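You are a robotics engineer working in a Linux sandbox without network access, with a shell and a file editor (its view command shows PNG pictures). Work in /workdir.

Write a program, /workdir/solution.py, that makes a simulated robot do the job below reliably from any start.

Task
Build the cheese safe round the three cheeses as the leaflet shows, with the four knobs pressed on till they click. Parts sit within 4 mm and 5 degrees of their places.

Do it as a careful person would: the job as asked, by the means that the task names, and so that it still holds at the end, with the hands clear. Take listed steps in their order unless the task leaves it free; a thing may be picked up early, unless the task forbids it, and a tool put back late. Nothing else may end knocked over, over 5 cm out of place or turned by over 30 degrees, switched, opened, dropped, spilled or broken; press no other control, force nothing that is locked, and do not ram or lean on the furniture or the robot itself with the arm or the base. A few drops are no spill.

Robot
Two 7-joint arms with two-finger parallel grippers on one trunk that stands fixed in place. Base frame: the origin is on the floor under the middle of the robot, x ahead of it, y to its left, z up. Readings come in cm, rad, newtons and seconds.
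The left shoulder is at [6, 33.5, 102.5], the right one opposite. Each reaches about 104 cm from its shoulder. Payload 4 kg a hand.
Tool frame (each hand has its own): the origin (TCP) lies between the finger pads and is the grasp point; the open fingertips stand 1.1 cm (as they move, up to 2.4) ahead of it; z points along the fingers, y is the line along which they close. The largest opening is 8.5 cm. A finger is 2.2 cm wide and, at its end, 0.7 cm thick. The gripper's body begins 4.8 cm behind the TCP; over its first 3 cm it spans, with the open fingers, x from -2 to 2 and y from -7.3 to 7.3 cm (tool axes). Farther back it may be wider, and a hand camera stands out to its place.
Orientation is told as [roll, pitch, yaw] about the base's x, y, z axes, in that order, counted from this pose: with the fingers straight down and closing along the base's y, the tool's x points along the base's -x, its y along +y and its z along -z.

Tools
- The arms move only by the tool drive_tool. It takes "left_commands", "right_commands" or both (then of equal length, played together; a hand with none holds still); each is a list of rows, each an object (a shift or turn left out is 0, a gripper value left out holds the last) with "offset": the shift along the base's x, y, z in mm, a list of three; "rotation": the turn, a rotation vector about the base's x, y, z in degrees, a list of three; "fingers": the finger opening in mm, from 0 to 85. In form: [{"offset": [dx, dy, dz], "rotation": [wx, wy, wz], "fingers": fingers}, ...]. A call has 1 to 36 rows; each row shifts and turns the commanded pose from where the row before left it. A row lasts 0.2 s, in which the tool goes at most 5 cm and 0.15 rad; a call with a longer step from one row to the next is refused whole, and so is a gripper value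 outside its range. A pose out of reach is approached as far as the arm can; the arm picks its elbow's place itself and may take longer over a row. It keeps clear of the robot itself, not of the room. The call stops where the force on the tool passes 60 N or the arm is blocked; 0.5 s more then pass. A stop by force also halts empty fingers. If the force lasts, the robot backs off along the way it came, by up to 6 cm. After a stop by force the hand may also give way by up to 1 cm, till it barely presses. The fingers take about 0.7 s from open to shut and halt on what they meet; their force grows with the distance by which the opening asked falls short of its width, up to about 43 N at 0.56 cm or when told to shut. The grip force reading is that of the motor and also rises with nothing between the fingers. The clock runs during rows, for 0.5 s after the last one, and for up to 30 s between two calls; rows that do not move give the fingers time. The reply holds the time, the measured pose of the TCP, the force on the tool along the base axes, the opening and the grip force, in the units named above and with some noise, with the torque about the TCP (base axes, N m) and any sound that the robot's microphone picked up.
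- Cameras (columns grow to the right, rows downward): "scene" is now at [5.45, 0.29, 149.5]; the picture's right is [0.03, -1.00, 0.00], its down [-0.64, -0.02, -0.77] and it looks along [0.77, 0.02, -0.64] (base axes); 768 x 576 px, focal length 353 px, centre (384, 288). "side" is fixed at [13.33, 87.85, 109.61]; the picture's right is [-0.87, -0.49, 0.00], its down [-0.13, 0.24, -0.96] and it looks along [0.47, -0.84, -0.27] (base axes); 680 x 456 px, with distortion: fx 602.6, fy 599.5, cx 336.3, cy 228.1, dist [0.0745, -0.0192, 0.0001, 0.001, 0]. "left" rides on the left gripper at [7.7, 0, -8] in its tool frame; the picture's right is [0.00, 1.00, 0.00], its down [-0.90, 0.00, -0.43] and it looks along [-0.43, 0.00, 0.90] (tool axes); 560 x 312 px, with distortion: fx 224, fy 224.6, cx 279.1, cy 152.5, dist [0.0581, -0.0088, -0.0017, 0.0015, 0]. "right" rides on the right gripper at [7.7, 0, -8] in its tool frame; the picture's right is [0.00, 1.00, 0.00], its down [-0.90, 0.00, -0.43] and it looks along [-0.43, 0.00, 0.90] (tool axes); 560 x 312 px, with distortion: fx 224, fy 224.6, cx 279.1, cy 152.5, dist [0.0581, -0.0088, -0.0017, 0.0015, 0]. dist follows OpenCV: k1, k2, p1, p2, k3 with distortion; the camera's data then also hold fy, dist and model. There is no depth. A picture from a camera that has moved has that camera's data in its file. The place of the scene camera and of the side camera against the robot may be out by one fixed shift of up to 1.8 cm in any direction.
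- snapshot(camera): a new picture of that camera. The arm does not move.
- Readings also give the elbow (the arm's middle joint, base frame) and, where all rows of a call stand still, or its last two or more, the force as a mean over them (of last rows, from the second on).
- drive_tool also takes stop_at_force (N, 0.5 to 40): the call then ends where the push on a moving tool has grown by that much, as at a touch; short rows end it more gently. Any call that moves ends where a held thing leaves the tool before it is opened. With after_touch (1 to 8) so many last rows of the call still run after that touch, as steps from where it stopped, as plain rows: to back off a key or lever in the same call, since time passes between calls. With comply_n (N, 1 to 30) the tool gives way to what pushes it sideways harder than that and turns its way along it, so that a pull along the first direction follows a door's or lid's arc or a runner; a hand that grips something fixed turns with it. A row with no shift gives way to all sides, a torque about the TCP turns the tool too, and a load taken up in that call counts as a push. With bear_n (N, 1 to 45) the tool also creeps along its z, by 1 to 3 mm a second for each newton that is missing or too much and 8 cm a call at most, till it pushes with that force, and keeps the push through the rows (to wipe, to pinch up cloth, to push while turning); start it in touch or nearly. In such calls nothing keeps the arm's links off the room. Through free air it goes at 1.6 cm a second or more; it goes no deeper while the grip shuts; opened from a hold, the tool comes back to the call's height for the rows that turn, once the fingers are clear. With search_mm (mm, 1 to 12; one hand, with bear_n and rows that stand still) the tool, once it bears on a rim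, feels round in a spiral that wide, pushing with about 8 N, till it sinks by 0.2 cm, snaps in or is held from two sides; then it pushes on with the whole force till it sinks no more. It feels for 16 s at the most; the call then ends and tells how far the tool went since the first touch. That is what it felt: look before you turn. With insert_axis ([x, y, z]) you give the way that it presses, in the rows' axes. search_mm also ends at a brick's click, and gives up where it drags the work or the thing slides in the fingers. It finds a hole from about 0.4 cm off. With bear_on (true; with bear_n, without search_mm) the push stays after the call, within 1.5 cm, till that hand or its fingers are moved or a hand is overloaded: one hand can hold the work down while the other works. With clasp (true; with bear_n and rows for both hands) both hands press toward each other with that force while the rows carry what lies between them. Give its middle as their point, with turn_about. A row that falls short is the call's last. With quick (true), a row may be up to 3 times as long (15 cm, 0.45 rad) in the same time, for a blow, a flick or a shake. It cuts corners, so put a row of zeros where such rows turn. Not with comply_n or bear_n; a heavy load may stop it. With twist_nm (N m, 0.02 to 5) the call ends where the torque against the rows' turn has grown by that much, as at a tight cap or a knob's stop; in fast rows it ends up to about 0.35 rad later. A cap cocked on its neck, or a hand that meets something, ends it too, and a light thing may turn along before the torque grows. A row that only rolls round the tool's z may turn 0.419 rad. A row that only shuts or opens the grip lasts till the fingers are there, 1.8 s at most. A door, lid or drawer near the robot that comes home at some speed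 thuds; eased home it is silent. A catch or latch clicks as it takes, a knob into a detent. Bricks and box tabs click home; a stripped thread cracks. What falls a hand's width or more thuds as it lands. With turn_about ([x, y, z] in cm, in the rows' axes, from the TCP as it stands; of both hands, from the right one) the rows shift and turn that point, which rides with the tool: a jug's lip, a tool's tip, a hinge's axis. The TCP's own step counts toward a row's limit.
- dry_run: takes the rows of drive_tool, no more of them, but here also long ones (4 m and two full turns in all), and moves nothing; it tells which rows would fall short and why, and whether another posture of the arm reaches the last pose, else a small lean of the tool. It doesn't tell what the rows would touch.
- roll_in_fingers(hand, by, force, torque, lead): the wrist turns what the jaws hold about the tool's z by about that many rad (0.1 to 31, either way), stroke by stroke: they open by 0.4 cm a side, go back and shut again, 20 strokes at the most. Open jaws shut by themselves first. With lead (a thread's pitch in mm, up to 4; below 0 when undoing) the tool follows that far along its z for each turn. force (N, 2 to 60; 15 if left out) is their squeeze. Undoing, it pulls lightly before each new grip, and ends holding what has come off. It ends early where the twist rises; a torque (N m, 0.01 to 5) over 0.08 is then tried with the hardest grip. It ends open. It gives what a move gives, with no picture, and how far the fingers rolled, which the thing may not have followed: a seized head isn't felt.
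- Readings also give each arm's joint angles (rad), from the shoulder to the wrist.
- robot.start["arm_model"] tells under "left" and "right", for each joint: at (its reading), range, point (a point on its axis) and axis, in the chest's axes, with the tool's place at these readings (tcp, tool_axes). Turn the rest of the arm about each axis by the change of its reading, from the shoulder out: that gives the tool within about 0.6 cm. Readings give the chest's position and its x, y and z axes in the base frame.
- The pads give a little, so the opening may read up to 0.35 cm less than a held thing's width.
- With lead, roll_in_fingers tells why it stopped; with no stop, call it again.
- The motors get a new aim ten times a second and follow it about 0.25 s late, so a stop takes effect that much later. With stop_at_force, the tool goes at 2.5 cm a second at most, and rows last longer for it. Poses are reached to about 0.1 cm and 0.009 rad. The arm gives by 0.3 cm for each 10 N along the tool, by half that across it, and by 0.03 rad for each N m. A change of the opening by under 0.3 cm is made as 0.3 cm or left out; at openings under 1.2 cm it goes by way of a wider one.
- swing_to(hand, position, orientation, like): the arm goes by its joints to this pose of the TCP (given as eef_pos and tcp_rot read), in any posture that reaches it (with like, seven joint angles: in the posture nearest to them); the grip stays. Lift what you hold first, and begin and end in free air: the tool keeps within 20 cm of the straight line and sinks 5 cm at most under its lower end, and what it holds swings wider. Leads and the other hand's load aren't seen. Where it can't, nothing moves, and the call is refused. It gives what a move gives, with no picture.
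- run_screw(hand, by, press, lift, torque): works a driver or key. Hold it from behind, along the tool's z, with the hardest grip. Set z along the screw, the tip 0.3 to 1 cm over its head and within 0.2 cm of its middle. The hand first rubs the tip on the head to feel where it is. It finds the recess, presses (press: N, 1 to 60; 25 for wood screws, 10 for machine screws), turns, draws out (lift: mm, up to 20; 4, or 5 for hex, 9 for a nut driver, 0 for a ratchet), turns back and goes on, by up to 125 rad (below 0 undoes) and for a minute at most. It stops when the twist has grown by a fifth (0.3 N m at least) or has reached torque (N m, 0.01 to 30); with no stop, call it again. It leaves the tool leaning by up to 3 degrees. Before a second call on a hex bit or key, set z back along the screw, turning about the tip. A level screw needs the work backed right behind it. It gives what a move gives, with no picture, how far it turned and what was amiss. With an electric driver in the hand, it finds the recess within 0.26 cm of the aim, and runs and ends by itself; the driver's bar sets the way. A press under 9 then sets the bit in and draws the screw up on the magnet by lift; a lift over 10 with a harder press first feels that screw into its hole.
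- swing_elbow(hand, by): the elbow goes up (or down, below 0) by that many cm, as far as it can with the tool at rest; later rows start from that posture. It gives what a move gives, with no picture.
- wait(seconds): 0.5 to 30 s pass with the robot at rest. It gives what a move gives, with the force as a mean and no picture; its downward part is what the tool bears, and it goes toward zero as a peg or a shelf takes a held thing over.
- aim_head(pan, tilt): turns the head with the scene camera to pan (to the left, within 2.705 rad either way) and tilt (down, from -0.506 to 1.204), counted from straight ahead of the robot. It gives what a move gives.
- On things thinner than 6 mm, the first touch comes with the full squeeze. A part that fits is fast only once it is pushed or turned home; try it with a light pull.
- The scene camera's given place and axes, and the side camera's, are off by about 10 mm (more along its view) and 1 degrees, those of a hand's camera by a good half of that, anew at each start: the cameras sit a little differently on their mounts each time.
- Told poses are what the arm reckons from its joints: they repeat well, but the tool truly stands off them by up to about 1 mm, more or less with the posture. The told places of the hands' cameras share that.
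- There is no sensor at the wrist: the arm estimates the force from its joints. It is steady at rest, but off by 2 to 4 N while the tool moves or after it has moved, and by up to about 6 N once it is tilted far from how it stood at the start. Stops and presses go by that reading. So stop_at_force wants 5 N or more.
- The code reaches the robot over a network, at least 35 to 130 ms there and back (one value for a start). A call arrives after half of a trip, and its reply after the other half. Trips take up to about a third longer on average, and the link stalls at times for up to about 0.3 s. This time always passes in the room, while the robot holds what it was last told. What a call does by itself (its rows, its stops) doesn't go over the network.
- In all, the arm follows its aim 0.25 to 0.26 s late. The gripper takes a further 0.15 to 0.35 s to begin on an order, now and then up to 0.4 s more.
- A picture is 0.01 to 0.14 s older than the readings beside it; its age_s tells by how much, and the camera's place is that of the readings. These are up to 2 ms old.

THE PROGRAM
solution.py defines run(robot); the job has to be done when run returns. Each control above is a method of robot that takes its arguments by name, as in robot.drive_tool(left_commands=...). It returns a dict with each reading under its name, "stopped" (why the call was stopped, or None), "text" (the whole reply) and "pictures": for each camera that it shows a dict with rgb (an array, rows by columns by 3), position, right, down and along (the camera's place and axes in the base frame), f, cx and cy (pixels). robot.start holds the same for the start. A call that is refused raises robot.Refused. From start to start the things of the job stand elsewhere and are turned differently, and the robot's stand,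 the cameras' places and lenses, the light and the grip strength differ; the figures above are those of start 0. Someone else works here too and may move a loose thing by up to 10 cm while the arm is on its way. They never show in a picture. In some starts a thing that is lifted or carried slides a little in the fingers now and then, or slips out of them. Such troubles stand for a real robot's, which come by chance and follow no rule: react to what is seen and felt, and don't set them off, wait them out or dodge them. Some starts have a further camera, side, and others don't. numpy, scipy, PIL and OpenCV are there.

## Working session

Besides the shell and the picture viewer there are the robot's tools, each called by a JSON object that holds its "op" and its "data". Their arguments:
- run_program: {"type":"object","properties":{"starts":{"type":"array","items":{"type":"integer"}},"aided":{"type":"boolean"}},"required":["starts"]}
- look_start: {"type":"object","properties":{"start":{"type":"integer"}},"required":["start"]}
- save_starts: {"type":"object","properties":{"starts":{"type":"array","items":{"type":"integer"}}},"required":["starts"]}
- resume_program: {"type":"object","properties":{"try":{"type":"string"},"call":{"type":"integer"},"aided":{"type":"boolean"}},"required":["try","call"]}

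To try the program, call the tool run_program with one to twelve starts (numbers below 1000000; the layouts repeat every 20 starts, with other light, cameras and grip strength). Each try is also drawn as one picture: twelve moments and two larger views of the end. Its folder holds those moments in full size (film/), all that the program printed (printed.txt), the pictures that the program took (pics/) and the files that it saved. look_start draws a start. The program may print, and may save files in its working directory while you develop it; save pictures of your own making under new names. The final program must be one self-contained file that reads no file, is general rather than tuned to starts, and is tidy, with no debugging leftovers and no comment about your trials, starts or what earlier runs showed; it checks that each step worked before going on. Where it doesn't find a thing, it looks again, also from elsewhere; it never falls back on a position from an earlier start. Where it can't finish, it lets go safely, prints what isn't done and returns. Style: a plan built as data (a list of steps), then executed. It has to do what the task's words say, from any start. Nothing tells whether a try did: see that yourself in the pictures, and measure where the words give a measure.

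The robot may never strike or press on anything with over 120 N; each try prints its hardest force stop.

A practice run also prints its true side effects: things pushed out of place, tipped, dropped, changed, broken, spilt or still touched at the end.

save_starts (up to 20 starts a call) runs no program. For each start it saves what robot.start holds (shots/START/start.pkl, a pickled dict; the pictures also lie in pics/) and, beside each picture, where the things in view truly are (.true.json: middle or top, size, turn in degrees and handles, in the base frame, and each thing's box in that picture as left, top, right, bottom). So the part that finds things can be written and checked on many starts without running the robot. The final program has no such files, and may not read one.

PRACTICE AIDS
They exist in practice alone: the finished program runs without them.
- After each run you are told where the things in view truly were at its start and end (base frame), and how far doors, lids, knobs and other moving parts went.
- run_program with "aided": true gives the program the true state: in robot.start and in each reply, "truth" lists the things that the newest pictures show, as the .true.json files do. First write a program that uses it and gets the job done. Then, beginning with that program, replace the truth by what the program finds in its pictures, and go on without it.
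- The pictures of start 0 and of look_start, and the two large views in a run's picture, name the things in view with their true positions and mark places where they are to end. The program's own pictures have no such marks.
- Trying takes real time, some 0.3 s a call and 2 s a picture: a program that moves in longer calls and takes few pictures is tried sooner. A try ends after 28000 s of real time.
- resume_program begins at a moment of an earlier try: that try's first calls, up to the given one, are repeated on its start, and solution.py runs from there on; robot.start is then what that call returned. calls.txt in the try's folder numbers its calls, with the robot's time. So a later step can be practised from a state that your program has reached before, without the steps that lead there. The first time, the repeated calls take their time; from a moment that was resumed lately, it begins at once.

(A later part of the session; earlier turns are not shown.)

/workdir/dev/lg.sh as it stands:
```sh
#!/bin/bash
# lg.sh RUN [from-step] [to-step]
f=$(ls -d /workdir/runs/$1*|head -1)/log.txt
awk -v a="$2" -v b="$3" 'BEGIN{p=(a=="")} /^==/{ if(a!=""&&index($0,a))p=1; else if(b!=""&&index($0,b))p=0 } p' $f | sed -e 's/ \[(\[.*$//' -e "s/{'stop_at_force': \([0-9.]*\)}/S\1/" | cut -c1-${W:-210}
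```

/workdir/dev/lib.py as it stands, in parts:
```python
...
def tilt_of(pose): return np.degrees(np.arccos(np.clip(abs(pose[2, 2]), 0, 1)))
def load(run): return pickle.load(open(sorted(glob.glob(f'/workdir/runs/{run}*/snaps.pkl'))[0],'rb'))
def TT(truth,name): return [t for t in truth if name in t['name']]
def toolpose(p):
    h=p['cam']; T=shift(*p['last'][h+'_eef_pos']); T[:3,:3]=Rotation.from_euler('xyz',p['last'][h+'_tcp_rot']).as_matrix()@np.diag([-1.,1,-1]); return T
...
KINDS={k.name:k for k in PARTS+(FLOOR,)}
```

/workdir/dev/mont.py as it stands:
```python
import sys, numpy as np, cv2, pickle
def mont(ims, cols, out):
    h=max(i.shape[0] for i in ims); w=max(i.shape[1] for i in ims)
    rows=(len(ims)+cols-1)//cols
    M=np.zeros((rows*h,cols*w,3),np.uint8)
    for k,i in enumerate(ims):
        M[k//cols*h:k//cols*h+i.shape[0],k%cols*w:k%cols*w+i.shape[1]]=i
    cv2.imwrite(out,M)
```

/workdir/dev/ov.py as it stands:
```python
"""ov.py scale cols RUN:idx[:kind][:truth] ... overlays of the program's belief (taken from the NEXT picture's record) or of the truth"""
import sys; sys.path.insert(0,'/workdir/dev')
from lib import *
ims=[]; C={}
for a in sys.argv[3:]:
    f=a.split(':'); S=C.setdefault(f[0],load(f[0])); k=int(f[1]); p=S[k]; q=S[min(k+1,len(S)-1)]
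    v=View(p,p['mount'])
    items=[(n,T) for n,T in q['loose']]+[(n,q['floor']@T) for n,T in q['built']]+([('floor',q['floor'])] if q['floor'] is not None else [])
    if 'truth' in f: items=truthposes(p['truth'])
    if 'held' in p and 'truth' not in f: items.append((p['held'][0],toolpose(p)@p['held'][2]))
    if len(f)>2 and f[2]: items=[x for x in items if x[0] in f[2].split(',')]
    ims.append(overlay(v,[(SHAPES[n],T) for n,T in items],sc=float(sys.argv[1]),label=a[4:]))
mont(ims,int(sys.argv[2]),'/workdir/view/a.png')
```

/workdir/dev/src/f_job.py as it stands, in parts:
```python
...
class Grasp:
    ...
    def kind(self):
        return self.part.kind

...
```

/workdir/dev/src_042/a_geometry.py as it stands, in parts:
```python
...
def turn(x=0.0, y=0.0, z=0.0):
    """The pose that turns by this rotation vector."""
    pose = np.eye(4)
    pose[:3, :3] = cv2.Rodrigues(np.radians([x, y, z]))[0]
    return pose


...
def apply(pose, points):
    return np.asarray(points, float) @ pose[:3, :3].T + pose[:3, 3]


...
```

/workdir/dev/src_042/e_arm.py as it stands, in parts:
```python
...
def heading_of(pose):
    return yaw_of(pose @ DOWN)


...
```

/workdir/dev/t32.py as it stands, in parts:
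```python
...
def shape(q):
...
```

View /workdir/view/a.png

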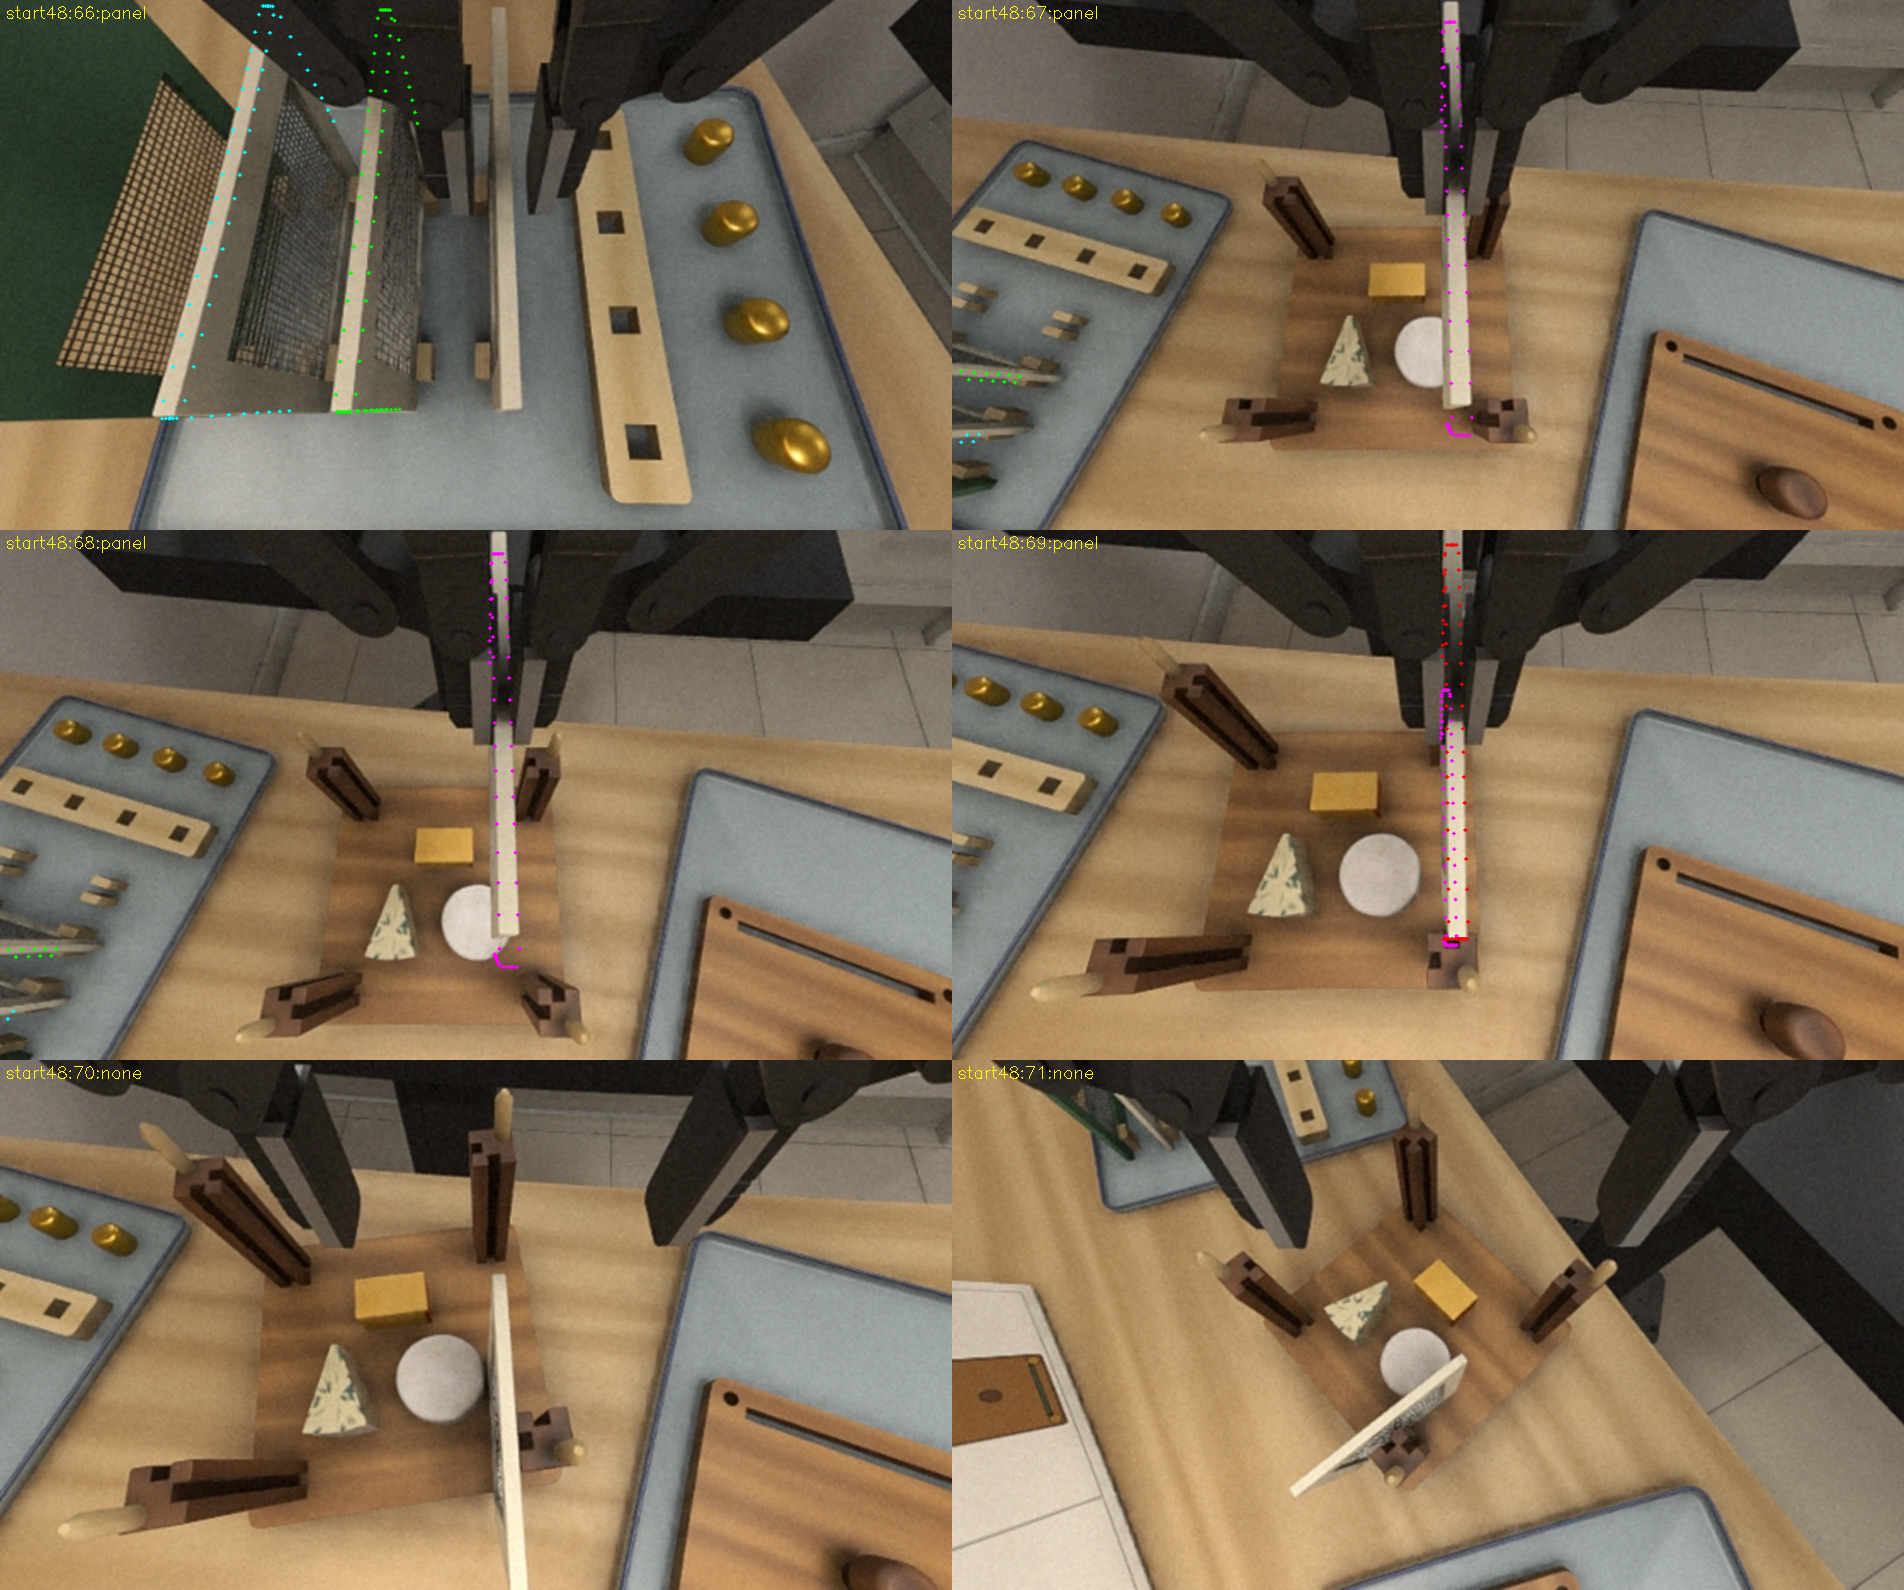

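```bash
cd /workdir && cat > dev/t35.py <<'E'
import sys,glob; sys.path.insert(0,'/workdir/dev')
from lib import *
for f in sorted(glob.glob('/workdir/runs/0[23]*/snaps.pkl')+glob.glob('/workdir/runs/04[01]*/snaps.pkl')):
    run=f.split('/')[-2]
    if run[:3]<'028': continue
    S=pickle.load(open(f,'rb'))
    for k,p in enumerate(S):
        if 'held' not in p or not p.get('truth'): continue
        n=p['held'][0]; T=toolpose(p); kind=KINDS[n]
        ts=TT(p['truth'],n)
        if not ts: print(run,k,n,'no truth') if n in('panel','door') else 0; continue
        taken=p['grasp'][0] if 'grasp' in p else p['held'][1]
        mid=lambda ih: apply(T@ih,(0,0,{'post':7.05}.get(n,kind.shape.height/2)))
        t=min(ts,key=lambda t:np.linalg.norm(np.array(t['centre'])-mid(taken)))
        H=turn(z=heading_of(T))[:3,:3]
        d=(np.array(t['centre'])-mid(taken))@H; e=(np.array(t['centre'])-mid(p['held'][2]))@H
        if np.linalg.norm(d)>0.3 or np.linalg.norm(e)>0.3 or t['tilt']>2: print(run,k,n,'true-taken',d.round(2),'true-fit',e.round(2),'tilt',t['tilt'],'lean %.0f'%tilt_of(T),p.get('grasp',[0,''])[1])
E
python3 dev/t35.py | cut -c1-170
```

```text
028_start0 19 post true-taken [-0.61  0.05 -0.06] true-fit [-0.72  0.09 -0.28] tilt 1 lean 25 
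028_start0 20 post true-taken [-0.81  0.12 -0.25] true-fit [-0.96  0.1  -0.48] tilt 1 lean 25 
028_start0 21 post true-taken [-0.94  0.03 -0.54] true-fit [-0.89  0.   -0.6 ] tilt 1 lean 25 
028_start0 22 post true-taken [-0.88  0.03 -0.55] true-fit [-0.92 -0.   -0.59] tilt 1 lean 25 
028_start0 23 post true-taken [-0.87  0.02 -0.64] true-fit [-0.88 -0.01 -0.73] tilt 1 lean 25 
028_start0 24 post true-taken [-0.98  0.   -0.76] true-fit [-1.   -0.02 -0.64] tilt 1 lean 25 
028_start0 25 post true-taken [-1.01 -0.04 -0.68] true-fit [-1.03 -0.05 -0.68] tilt 2 lean 25 
028_start0 26 post true-taken [-0.99 -0.02 -0.64] true-fit [-0.99 -0.07 -0.65] tilt 1 lean 25 
028_start0 27 post true-taken [-1.02 -0.09 -0.66] true-fit [-1.03 -0.07 -0.65] tilt 2 lean 25 
028_start0 28 post true-taken [-1.04 -0.06 -0.64] true-fit [-1.01 -0.05 -0.62] tilt 2 lean 25 
028_start0 29 post true-taken [-1.01 -0.04 -0.62] true-fit [-1.05 -0.03 -0.67] tilt 3 lean 25 
028_start0 30 post true-taken [-1.12 -0.03 -0.59] true-fit [-1.18 -0.01 -0.57] tilt 4 lean 25 
028_start0 31 post true-taken [-1.18 -0.02 -0.59] true-fit [-1.17 -0.02 -0.42] tilt 4 lean 25 
028_start10 30 post true-taken [0.22 0.08 0.27] true-fit [0.2  0.09 0.12] tilt 0 lean 0 
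028_start10 76 knob true-taken [ 13.47 -11.06  -3.61] true-fit [ 13.5  -11.08  -3.67] tilt 0 lean 0 
028_start2 30 post true-taken [0.13 0.01 0.11] true-fit [ 0.28 -0.03  0.22] tilt 0 lean 0 
028_start2 31 post true-taken [ 0.26 -0.07  0.25] true-fit [ 0.27 -0.09  0.21] tilt 0 lean 0 
028_start2 67 knob true-taken [0.21 0.03 0.25] true-fit [0.14 0.03 0.19] tilt 1 lean 11 
028_start2 76 knob true-taken [  2.66 -15.58  -3.64] true-fit [  2.66 -15.61  -3.67] tilt 0 lean 0 
028_start3 30 post true-taken [0.29 0.02 0.12] true-fit [0.28 0.03 0.1 ] tilt 0 lean 0 
028_start5 25 post true-taken [0.14 0.04 0.11] true-fit [ 0.3  -0.    0.19] tilt 0 lean 0 
028_start5 68 knob true-taken [  2.39 -15.69  -3.67] true-fit [  2.24 -15.74  -3.86] tilt 0 lean 5 
028_start5 71 knob true-taken [-0.27  0.05  0.15] true-fit [-0.31 -0.02  0.37] tilt 0 lean 5 
029_start0 32 post true-taken [ 0.26  0.07 -0.14] true-fit [0.14 0.03 0.28] tilt 0 lean 5 
029_start0 87 knob true-taken [0.09 0.05 0.31] true-fit [ 0.04 -0.02  0.3 ] tilt 0 lean 15 
029_start0 105 knob true-taken [13.51 11.03 -3.68] true-fit [13.6  10.95 -3.59] tilt 0 lean 0 
029_start17 37 post true-taken [ 0.27 -0.01  0.13] true-fit [ 0.29 -0.03  0.16] tilt 0 lean 0 
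029_start17 65 panel true-taken [-0.01 -0.02 -0.46] true-fit [-0.28 -0.06 -0.25] tilt 0 lean 0 
029_start17 86 knob true-taken [15.97 -7.79 -3.61] true-fit [16.   -7.79 -3.61] tilt 0 lean 5 
029_start3 21 post true-taken [ 0.22 -0.05  0.07] true-fit [ 0.27 -0.05  0.14] tilt 0 lean 0 
029_start3 26 post true-taken [0.21 0.07 0.14] true-fit [0.26 0.06 0.19] tilt 0 lean 0 
029_start3 30 post true-taken [ 0.08  0.07 -0.05] true-fit [0.27 0.09 0.13] tilt 0 lean 0 
029_start3 108 knob true-taken [13.6  11.05 -3.61] true-fit [13.66 11.07 -3.51] tilt 0 lean 0 
029_start4 80 door true-taken [ 0.05  0.01 -0.49] true-fit [0.06 0.03 0.47] tilt 0 lean 0 
030_start1 36 post true-taken [0.14 0.12 0.21] true-fit [0.2  0.1  0.23] tilt 0 lean 0 
030_start1 96 knob true-taken [ 6.34 15.12 -3.66] true-fit [ 6.33 15.18 -3.7 ] tilt 0 lean 0 
030_start11 65 panel true-taken [-0.02 -0.05 -0.07] true-fit [-0.1  -0.1   0.48] tilt 0 lean 15 
030_start11 96 knob true-taken [13.53 10.96 -3.65] true-fit [13.56 10.91 -3.64] tilt 0 lean 0 
030_start12 28 post true-taken [0.3  0.05 0.1 ] true-fit [0.27 0.02 0.09] tilt 0 lean 0 
030_start12 32 post true-taken [ 0.16  0.02 -1.44] true-fit [ 0.15  0.   -0.02] tilt 0 lean 0 
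030_start12 33 post true-taken [ 0.22 -0.05  0.07] true-fit [ 0.26 -0.06  0.17] tilt 0 lean 0 
030_start12 82 knob true-taken [ 0.13 -0.04  0.33] true-fit [ 0.06 -0.06  0.1 ] tilt 0 lean 15 
030_start12 96 knob true-taken [ 0.22 -0.01 -0.05] true-fit [ 0.08 -0.04 -0.19] tilt 90 lean 0 
030_start12 97 knob true-taken [ 0.14 -0.03 -0.26] true-fit [ 0.07 -0.04 -0.33] tilt 88 lean 0 
030_start12 98 knob true-taken [ 0.03 -0.05 -0.29] true-fit [-0.04 -0.04 -0.33] tilt 88 lean 1 
030_start12 99 knob true-taken [-0.02 -0.03 -0.31] true-fit [-0.02 -0.01 -0.35] tilt 88 lean 0 
030_start12 100 knob true-taken [-0.02 -0.09 -0.36] true-fit [ 0.03 -0.11 -0.33] tilt 88 lean 0 
030_start12 101 knob true-taken [-0.   -0.02 -0.34] true-fit [-0.04 -0.03 -0.36] tilt 88 lean 0 
030_start12 102 knob true-taken [ 0.01 -0.02 -0.34] true-fit [-0.   -0.01 -0.39] tilt 87 lean 0 
030_start12 103 knob true-taken [-0.01 -0.12 -0.35] true-fit [-0.03 -0.12 -0.36] tilt 87 lean 0 
030_start12 104 knob true-taken [ 0.02 -0.03 -0.39] true-fit [ 0.06 -0.03 -0.33] tilt 87 lean 0 
030_start12 105 knob true-taken [ 0.   -0.01 -0.36] true-fit [-0.01 -0.03 -0.38] tilt 87 lean 0 
030_start12 106 knob true-taken [ 0.   -0.07 -0.41] true-fit [ 0.46 -0.1   0.49] tilt 87 lean 0 
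030_start12 107 knob true-taken [ 0.4  -0.09  0.55] true-fit [ 0.48 -0.06  0.55] tilt 87 lean 0 
030_start12 108 knob true-taken [ 0.54 -0.08  0.68] true-fit [ 0.56 -0.1   0.62] tilt 93 lean 0 
030_start12 109 knob true-taken [ 0.56 -0.08  0.7 ] true-fit [ 0.54 -0.07  0.65] tilt 93 lean 0 
030_start12 110 knob true-taken [ 0.51 -0.1   0.59] true-fit [ 0.47 -0.1   0.56] tilt 93 lean 0 
030_start12 111 knob true-taken [ 0.49 -0.07  0.57] true-fit [ 0.47 -0.09  0.53] tilt 93 lean 0 
030_start12 112 knob true-taken [ 0.46 -0.11  0.52] true-fit [ 0.51 -0.1   0.54] tilt 93 lean 0 
030_start12 113 knob true-taken [ 0.53 -0.08  0.5 ] true-fit [ 0.54 -0.08  0.54] tilt 93 lean 0 
030_start12 114 knob true-taken [ 0.53 -0.05  0.53] true-fit [ 0.54 -0.04  0.5 ] tilt 93 lean 0 
030_start12 115 knob true-taken [ 0.5  -0.07  0.57] true-fit [ 0.51 -0.09  0.59] tilt 93 lean 0 
030_start13 81 door true-taken [ 0.19 -0.05  0.61] true-fit [0.05 0.02 0.47] tilt 0 lean 0 
030_start13 100 knob true-taken [ 10.25 -13.48  -3.72] true-fit [ 10.25 -13.51  -3.78] tilt 0 lean 0 
030_start14 64 panel true-taken [ 0.07  0.01 -0.14] true-fit [ 0.07  0.02 -0.32] tilt 0 lean 0 
030_start14 90 knob true-taken [  2.45 -15.62  -3.71] true-fit [  2.39 -15.68  -3.81] tilt 0 lean 0 
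030_start15 78 door true-taken [-0.08 -0.03 -0.23] true-fit [-0.04 -0.07 -0.3 ] tilt 0 lean 0 
030_start15 97 knob true-taken [13.56 10.97 -3.67] true-fit [13.59 10.86 -3.62] tilt 0 lean 0 
030_start18 70 panel true-taken [ 0.04 -0.08 -0.06] true-fit [ 0.21 -0.08  0.88] tilt 0 lean 0 
030_start18 78 door true-taken [-0.11 -0.01 -0.05] true-fit [-0.05  0.02  0.85] tilt 0 lean 0 
030_start18 101 knob true-taken [13.49 10.96 -3.61] true-fit [13.51 10.87 -3.52] tilt 0 lean 0 
030_start6 30 post true-taken [ 0.03  0.02 -1.77] true-fit [-0.03  0.06 -0.28] tilt 1 lean 0 
030_start6 31 post true-taken [-0.1   0.03 -0.53] true-fit [0.16 0.03 0.24] tilt 1 lean 0 
030_start6 75 roof true-taken [ 0.02 -0.1  -0.06] true-fit [-0.16 -0.07 -0.01] tilt 5 lean 0 
030_start6 79 door true-taken [-0.8  -0.01 -0.2 ] true-fit [-0.11 -0.02 -0.18] tilt 0 lean 0 
030_start6 84 knob true-taken [ 0.01 -0.01 -1.05] true-fit [-0.06 -0.04  0.  ] tilt 0 lean 0 
030_start6 94 knob true-taken [0.08 0.02 0.29] true-fit [-0.1   0.04  0.21] tilt 89 lean 0 
030_start6 95 knob true-taken [-0.05  0.04  0.19] true-fit [-0.1   0.05  0.12] tilt 89 lean 0 
030_start6 96 knob true-taken [-0.16 -0.01  0.11] true-fit [-0.21  0.01  0.05] tilt 90 lean 0 
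030_start6 97 knob true-taken [-0.11  0.    0.12] true-fit [-0.13 -0.01  0.11] tilt 90 lean 0 
030_start6 98 knob true-taken [-0.18  0.07  0.04] true-fit [-0.25  0.1  -0.05] tilt 89 lean 0 
030_start6 99 knob true-taken [-0.25  0.09 -0.01] true-fit [-0.27  0.05  0.01] tilt 90 lean 0 
030_start6 100 knob true-taken [-0.29  0.04 -0.06] true-fit [-0.3   0.06 -0.07] tilt 90 lean 0 
030_start6 101 knob true-taken [-0.29  0.06 -0.04] true-fit [-0.33  0.06 -0.09] tilt 89 lean 0 
030_start6 102 knob true-taken [-0.28  0.   -0.05] true-fit [ 0.01  0.01 -0.08] tilt 90 lean 0 
030_start6 103 knob true-taken [-0.06  0.03 -0.05] true-fit [-0.11 -0.01  0.16] tilt 89 lean 0 
030_start6 104 knob true-taken [-0.08 -0.02  0.11] true-fit [-0.46 -0.03  0.48] tilt 89 lean 0 
030_start6 105 knob true-taken [-0.43  0.    0.44] true-fit [-0.38 -0.02  0.45] tilt 89 lean 0 
030_start6 106 knob true-taken [-0.41 -0.04  0.54] true-fit [-0.43 -0.04  0.55] tilt 89 lean 0 
030_start6 107 knob true-taken [-0.43 -0.03  0.53] true-fit [-0.41 -0.05  0.5 ] tilt 89 lean 0 
030_start6 108 knob true-taken [-0.44 -0.    0.53] true-fit [-0.45 -0.    0.49] tilt 89 lean 0 
030_start6 109 knob true-taken [-0.38 -0.05  0.39] true-fit [-0.42 -0.04  0.39] tilt 89 lean 0 
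030_start6 110 knob true-taken [-0.49  0.05  0.41] true-fit [-0.49  0.03  0.4 ] tilt 89 lean 0 
030_start6 111 knob true-taken [-0.49 -0.08  0.43] true-fit [-0.44 -0.01  0.48] tilt 89 lean 0 
030_start6 112 knob true-taken [-0.44  0.05  0.45] true-fit [-0.44  0.02  0.45] tilt 89 lean 0 
030_start6 113 knob true-taken [-0.46  0.03  0.49] true-fit [-0.44  0.02  0.5 ] tilt 89 lean 0 
030_start6 114 knob true-taken [-0.38 -0.01  0.51] true-fit [-0.45 -0.03  0.5 ] tilt 89 lean 0 
030_start6 115 knob true-taken [-0.5  -0.07  0.53] true-fit [-0.47 -0.02  0.52] tilt 89 lean 0 
030_start6 116 knob true-taken [-0.47 -0.03  0.47] true-fit [-0.47 -0.06  0.48] tilt 89 lean 0 
030_start6 117 knob true-taken [-0.41  0.01  0.52] true-fit [-0.38  0.03  0.53] tilt 89 lean 0 
030_start7 64 panel true-taken [-0.01  0.   -0.09] true-fit [-0.47 -0.02  0.84] tilt 0 lean 5 
030_start7 74 panel true-taken [ 1.75 -0.01  0.61] true-fit [ 1.73 -0.03  0.6 ] tilt 90 lean 5 
030_start7 75 panel true-taken [1.65 0.   0.58] true-fit [1.22 0.   0.51] tilt 90 lean 5 
030_start7 76 panel true-taken [ 1.31 -0.03  0.6 ] true-fit [ 1.36 -0.03  0.59] tilt 88 lean 5 
030_start7 77 panel true-taken [ 1.44 -0.03  0.54] true-fit [ 1.59 -0.07  0.86] tilt 89 lean 5 
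030_start7 78 panel true-taken [ 1.54 -0.04  0.83] true-fit [ 1.23 -0.01  1.81] tilt 89 lean 5 
030_start7 85 panel true-taken [ 1.71 -0.02 -2.33] true-fit [ 1.7  -0.04 -2.26] tilt 90 lean 5 
030_start7 86 panel true-taken [ 1.74  0.18 -2.31] true-fit [ 1.7   0.18 -1.31] tilt 90 lean 5 
030_start7 87 panel true-taken [ 1.67  0.21 -1.27] true-fit [ 1.71  0.14 -1.24] tilt 90 lean 5 
030_start7 102 panel true-taken [-0.1   0.06 -0.29] true-fit [-0.1   0.06 -0.31] tilt 0 lean 0 
030_start8 87 knob true-taken [ 0.17 -0.03  0.25] true-fit [0.07 0.03 0.23] tilt 0 lean 10 
030_start8 102 knob true-taken [  2.59 -15.51  -3.7 ] true-fit [  2.62 -15.49  -3.7 ] tilt 0 lean 0 
030_start9 68 panel true-taken [-0.   -0.02 -0.63] true-fit [-0.03 -0.04 -0.61] tilt 0 lean 5 
030_start9 69 panel true-taken [ 0.   -0.05 -0.57] true-fit [ 0.01 -0.07 -0.53] tilt 1 lean 5 
030_start9 70 panel true-taken [-0.07 -0.03 -0.51] true-fit [-0.04 -0.02 -0.46] tilt 0 lean 5 
030_start9 71 panel true-taken [ 0.01 -0.08 -0.42] true-fit [-0.02 -0.07 -0.4 ] tilt 0 lean 5 
030_start9 72 panel true-taken [-0.03  0.02 -0.42] true-fit [-0.01 -0.   -0.47] tilt 0 lean 5 
030_start9 73 panel true-taken [-0.05 -0.04 -0.39] true-fit [-0.03 -0.04 -0.38] tilt 0 lean 5 
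030_start9 74 panel true-taken [-0.07 -0.05 -0.33] true-fit [-0.06 -0.04 -0.34] tilt 0 lean 5 
030_start9 75 panel true-taken [-0.04  0.   -0.4 ] true-fit [-0.04 -0.   -0.37] tilt 0 lean 5 
030_start9 83 door true-taken [ 0.   -0.03 -0.56] true-fit [ 0.07  0.01 -0.52] tilt 0 lean 0 
030_start9 84 door true-taken [-0.03  0.12 -0.8 ] true-fit [-0.    0.07 -0.71] tilt 1 lean 0 
030_start9 85 door true-taken [-0.1  -0.   -1.04] true-fit [-0.01  0.   -0.06] tilt 1 lean 0 
030_start9 94 knob true-taken [ 0.03  0.04 -0.81] true-fit [-0.04  0.04  0.06] tilt 8 lean 1 
030_start9 116 knob true-taken [13.51 10.97 -3.62] true-fit [13.54 10.99 -3.64] tilt 0 lean 0 
034_start14 116 knob true-taken [13.48 11.03 -3.69] true-fit [13.59 10.96 -3.6 ] tilt 0 lean 0 []
036_start14 96 knob true-taken [  2.42 -15.58  -3.76] true-fit [  2.32 -15.67  -3.87] tilt 0 lean 0 []
037_start12 20 post true-taken [ 0.04 -0.04 -0.31] true-fit [ 0.02 -0.07 -0.05] tilt 0 lean 20 []
037_start12 88 door true-taken [ 0.11 -0.01  0.35] true-fit [-0.01 -0.    0.26] tilt 0 lean 0 []
037_start12 108 knob true-taken [  2.39 -15.68  -3.65] true-fit [  2.43 -15.73  -3.6 ] tilt 0 lean 0 []
037_start12 109 knob true-taken [  2.59 -15.55  -3.75] true-fit [  2.59 -15.58  -3.8 ] tilt 0 lean 0 []
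037_start16 23 post true-taken [ 0.09  0.01 -0.3 ] true-fit [ 0.04 -0.03  0.04] tilt 0 lean 15 []
037_start16 33 post true-taken [ 0.03  0.02 -0.34] true-fit [0.13 0.05 0.  ] tilt 1 lean 1 []
037_start16 37 post true-taken [ 0.08  0.05 -0.34] true-fit [0.1  0.05 0.04] tilt 0 lean 0 []
037_start16 38 post true-taken [ 0.18  0.04 -0.31] true-fit [0.22 0.03 0.09] tilt 0 lean 0 []
037_start16 39 post true-taken [ 0.12 -0.   -0.36] true-fit [ 0.16 -0.01  0.04] tilt 1 lean 1 []
037_start16 87 door true-taken [0.06 0.03 0.03] true-fit [-0.19  0.1  -0.22] tilt 1 lean 0 ['lower']
037_start16 109 knob true-taken [13.47 10.98 -3.72] true-fit [13.49 10.97 -3.67] tilt 0 lean 0 []
037_start19 69 panel true-taken [0.01 0.05 0.09] true-fit [-0.06  0.05  0.43] tilt 1 lean 15 []
037_start19 70 panel true-taken [ 0.04 -0.05  0.03] true-fit [-0.02 -0.07  0.33] tilt 0 lean 15 ['lower']
037_start19 104 knob true-taken [  2.57 -15.63  -3.66] true-fit [  2.57 -15.64  -3.69] tilt 0 lean 0 []
037_start22 33 post true-taken [ 0.14 -0.06 -0.31] true-fit [ 0.27 -0.04  0.28] tilt 0 lean 0 []
037_start22 34 post true-taken [ 0.17 -0.05 -0.3 ] true-fit [ 0.26 -0.03  0.26] tilt 0 lean 0 []
037_start22 35 post true-taken [ 0.13 -0.03 -0.27] true-fit [ 0.22 -0.02  0.23] tilt 1 lean 1 []
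037_start22 39 post true-taken [-0.    0.05  0.  ] true-fit [0.27 0.08 0.16] tilt 1 lean 0 []
037_start22 40 post true-taken [-0.   -0.03 -0.02] true-fit [ 0.28 -0.02  0.2 ] tilt 1 lean 0 []
037_start22 74 panel true-taken [-0.05 -0.05 -0.46] true-fit [-0.11 -0.1  -0.52] tilt 0 lean 0 []
037_start22 75 panel true-taken [ 0.04  0.01 -0.47] true-fit [-0.07 -0.05 -0.62] tilt 1 lean 1 ['lower']
037_start22 85 door true-taken [ 0.04 -0.01 -0.05] true-fit [-0.21 -0.06 -0.27] tilt 0 lean 1 []
037_start22 86 door true-taken [ 0.01  0.03 -0.01] true-fit [-0.28 -0.01 -0.31] tilt 1 lean 1 ['lower']
037_start22 105 knob true-taken [ 13.55 -10.96  -3.76] true-fit [ 13.65 -10.98  -3.69] tilt 0 lean 0 []
037_start25 20 post true-taken [ 0.07 -0.02 -0.04] true-fit [0.27 0.03 0.15] tilt 0 lean 0 []
037_start25 95 knob true-taken [  2.6  -15.75  -3.69] true-fit [  2.49 -15.75  -3.87] tilt 0 lean 5 []
037_start4 32 post true-taken [ 0.02  0.03 -0.33] true-fit [0.05 0.06 0.06] tilt 0 lean 0 []
037_start4 33 post true-taken [ 0.03  0.02 -0.4 ] true-fit [0.1  0.03 0.06] tilt 0 lean 0 []
037_start4 34 post true-taken [ 0.07  0.07 -0.3 ] true-fit [0.09 0.09 0.1 ] tilt 0 lean 0 []
037_start4 107 knob true-taken [ 13.21 -11.14  -3.73] true-fit [ 13.26 -11.13  -3.63] tilt 0 lean 0 []
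037_start6 113 knob true-taken [  2.69 -15.76  -3.74] true-fit [  2.84 -15.77  -3.87] tilt 0 lean 0 []
037_start7 65 panel true-taken [-0.02 -0.01  0.01] true-fit [-0.03 -0.    0.68] tilt 1 lean 5 []
037_start7 81 door true-taken [-0.03  0.01 -0.17] true-fit [-0.1   0.09 -0.28] tilt 0 lean 0 []
037_start7 82 door true-taken [-0.04 -0.04 -0.09] true-fit [-0.13  0.02 -0.28] tilt 1 lean 1 ['lower']
037_start7 102 knob true-taken [  2.46 -15.58  -3.64] true-fit [  2.42 -15.57  -3.69] tilt 0 lean 0 []
039_start6 8 knob true-taken [ 0.16 -0.02 -0.33] true-fit [ 0.62 -0.05  0.99] tilt 92 lean 5 []
039_start6 9 knob true-taken [ 0.09  0.04 -0.3 ] true-fit [-0.01  0.09 -0.09] tilt 92 lean 5 []
039_start6 10 knob true-taken [ 0.19  0.02 -0.35] true-fit [-0.02  0.09 -0.17] tilt 92 lean 5 []
039_start6 11 knob true-taken [ 0.13  0.   -0.34] true-fit [-0.17  0.09 -0.25] tilt 92 lean 5 []
039_start6 12 knob true-taken [ 0.18  0.   -0.34] true-fit [-0.15  0.09 -0.31] tilt 92 lean 5 []
039_start6 13 knob true-taken [ 0.2   0.01 -0.32] true-fit [-0.13  0.1  -0.33] tilt 92 lean 5 []
039_start6 14 knob true-taken [ 0.17 -0.03 -0.3 ] true-fit [-0.19  0.07 -0.34] tilt 92 lean 5 []
041_start25 36 knob true-taken [ 35.1  -20.82 -17.11] true-fit [ 35.12 -20.81 -17.13] tilt 0 lean 0 []
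```

```bash
cd /workdir && W=200 bash dev/lg.sh 042_start55 "find the posts" "note where" | grep -v "^    #" | grep -i "door\|stock\|hints\|TROUBLE"; W=200 bash dev/lg.sh 042_start55 "the door" | grep -v "^    #" | head -50; grep -h "recognise door" runs/042*/log.txt | awk '{print ($4=="[]")?"none":"found"}' | sort | uniq -c
```

```text
== find the posts, panels, door and knobs  (call 97, 117 s real)
  p16 hints [[57.0, -16.0], [56.0, -21.0], [71.0, -26.0], [69.0, -26.0], [61.0, -25.0], [48.0, -30.0], [65.0, -25.0], [50.0, -20.0]]
  p17 recognise door ['73,-31:0.77']
  p18 recognise door []
  p19 recognise door []
  p20 recognise door ['66,-34:0.46']
  p21 recognise door []
  p22 recognise door []
  p23 recognise door []
  p24 recognise door []
  p25 recognise door []
  p26 recognise door []
  p27 recognise door []
  p28 recognise door []
  p29 recognise door []
  p30 recognise door []
  p31 recognise door ['70,-22:0.62']
  p32 recognise door []
  p33 recognise door []
  TROUBLE Trouble('not found: door')
== find the posts, panels, door and knobs  (call 170, 224 s real)
  p34 hints [[57.0, -16.0], [56.0, -21.0], [69.0, -26.0], [70.0, -26.0], [61.0, -25.0], [55.0, -26.0], [48.0, -30.0], [65.0, -25.0]]
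  p35 recognise door ['73,-31:0.86']
  p36 recognise door ['67,-29:0.45']
  p37 recognise door []
  p38 recognise door ['66,-34:0.51']
  p39 recognise door []
  p40 recognise door []
  p41 recognise door ['74,-20:0.48']
  p42 recognise door ['73,-27:0.58']
  stock ['post(53.90 -29.43 84.36 y-101.6', 'post(55.88 -19.18 84.35 y-102.5', 'post(54.90 -24.29 84.37 y-9.9', 'knob(46.84 -33.27 75.51 y-0.0', 'knob(47.81 -28.20 75.49 y-0.0', 'knob(48.77 -23.09 75.
== slide in the door  (call 662, 721 s real)
  choose (73.38 -26.64 74.43 y-11.8 t3.0) pick h78 lean 5 pitch 0 -> h79 cost 1.5 seat
  p104 near door [-0.29 0.39 -0.06 | 0.0 0.0 1.6] 0.55 (73.42 -25.09 74.36 y-10.2 t2.4)
  p105 twoview [-0.03 -0.05 -0.69 | -0.4 1.8 0.0] 0.65 (72.96 -25.16 73.68 y-10.3 t3.2) last 0.64
    squeeze #678 0.000 -> w 0.53 F 26.0 [73.34, -25.84, 87.99]
  p106 held [0.04 0.02 -0.08 | 0.6 -20.7 -0.3] 0.41 0.60
  p107 held [0.00 0.02 -0.08 | 0.6 -12.8 -0.3] 0.52 0.67 2VIEWS
  p107 safe True (52.78 4.92 74.00 y-11.4 t0.0) 0.83 0.83 0.83 0.83 0.83 []
    settle 5 [ 0.01  0.02 -0.  ] J [ 0.4  0.5 -0.4  1.4  0.   1.   0.6]
  p108 held [-0.52 0.01 0.38 | -0.8 12.0 0.6] 0.19 0.74 entered
  p109 held [0.88 0.01 0.09 | -0.5 12.2 0.2] 0.29 0.55
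  p110 held [0.04 0.02 0.01 | 0.1 -21.1 -0.3] 0.32 0.48 2VIEWS
  p110 safe True (52.80 4.79 74.00 y-11.1 t0.0) 0.85 0.85 0.85 0.85 0.85 []
    settle 5 [-0.03 -0.04 -0.05] J [ 0.   0.4 -0.6  1.8 -0.4  0.6  1.1]
  p111 held [-0.05 0.02 -0.03 | -0.0 -13.1 0.2] 0.22 0.55 entered
  p112 held [0.02 0.01 -0.02 | -0.2 -21.1 0.1] 0.20 0.40
  p113 held [-1.31 -0.01 0.54 | -0.8 32.5 0.5] 0.21 0.38 2VIEWS
  p113 safe True (52.85 4.78 74.00 y-11.2 t0.0) 0.87 0.87 0.87 0.87 0.87 []
  p114 held [0.13 -0.10 0.03 | 0.2 -21.1 -0.6] 0.51 0.57 entered
  p115 held [0.24 -0.01 -0.05 | 0.2 -16.8 -0.3] 0.54 0.63
  p116 held [0.09 -0.01 -0.02 | -0.9 -1.4 -0.4] 0.57 0.58 2VIEWS
  p116 safe True (52.80 4.80 74.00 y-11.1 t0.0) 0.84 0.84 0.84 0.84 0.84 []
  p117 held [-0.02 0.02 0.03 | -0.1 -21.1 0.3] 0.62 0.75 entered
  p118 held [1.81 -0.01 -0.19 | 1.0 2.3 0.3] 0.39 0.44
  p119 held [0.11 0.01 -0.03 | -0.9 1.5 0.3] 0.48 0.48 2VIEWS
  p119 safe True (52.80 4.81 74.00 y-11.1 t0.0) 0.85 0.85 0.85 0.85 0.85 []
  p120 held [0.97 -0.03 -0.56 | 2.2 1.3 -0.1] 0.51 0.67 entered
  p121 held [0.06 -0.02 0.03 | 0.4 -13.1 -0.5] 0.30 0.42
  p122 held [0.06 -0.03 0.03 | 0.3 -13.2 -0.5] 0.30 0.42 2VIEWS
  p122 safe True (52.79 4.78 74.00 y-11.1 t0.0) 0.81 0.81 0.81 0.81 0.81 []
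    settle 7 [-0.04 -0.02 -0.01] J [ 0.4  0.5 -0.4  1.4 -0.1  1.1  0.7]
  p123 held [0.15 0.00 -0.03 | 0.1 11.9 -0.2] 0.37 0.77 entered
  TROUBLE Trouble('the door would not go in')
== slide in the door  (call 792, 840 s real)
  p124 held [1.49 0.04 0.66 | 1.6 15.0 0.9] 0.32 0.44
  p125 held [-0.01 0.05 -0.05 | -0.3 0.3 0.7] 0.36 0.39 2VIEWS
  p125 safe True (52.82 4.78 74.00 y-11.2 t0.0) 0.86 0.86 0.86 0.86 0.86 []
  p126 held [0.14 -0.03 -0.10 | 1.9 11.2 -0.1] 0.56 0.80 entered
  p127 held [1.70 -0.05 -0.41 | 1.9 14.4 -0.0] 0.16 0.51
  p128 held [-0.19 0.10 -0.05 | -0.5 -21.0 0.7] 0.28 0.37 2VIEWS
  p128 safe True (52.79 4.80 74.00 y-11.1 t0.0) 0.85 0.85 0.85 0.85 0.85 []
  p129 held [-0.03 -0.13 0.01 | 0.1 8.9 -0.2] 0.42 0.55 entered
  p130 held [1.75 -0.15 -0.47 | 2.2 35.1 -0.3] 0.00 0.45
  p131 held [1.04 -0.15 -0.56 | 2.5 37.0 -0.8] 0.30 0.41 2VIEWS
  p131 safe True (52.81 4.72 74.00 y-11.1 t0.0) 0.90 0.89 0.89 0.89 0.89 []
  p132 held [0.10 -0.06 -0.05 | -0.0 0.1 -0.2] 0.52 0.55 entered
  p133 held [0.58 -0.01 0.40 | -0.2 -2.2 0.1] 0.34 0.64
  p134 held [0.30 0.01 -0.09 | 0.3 -20.8 -0.0] 0.51 0.60 2VIEWS
  p134 safe True (52.81 4.78 74.00 y-11.2 t0.0) 0.84 0.83 0.83 0.83 0.83 []
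  p135 held [-1.06 -0.01 0.81 | -0.5 16.0 -0.0] 0.23 0.74 entered
     44 found
     33 none
```

```bash
cd /workdir && python3 dev/ov.py 1.15 3 042_start55:17:none 042_start55:18:none 042_start55:19:none 042_start55:35:none 042_start55:36:none 042_start55:37:none 042_start55:42:door 042_start55:104:door 042_start55:105:none
```

```text
(no output)
```

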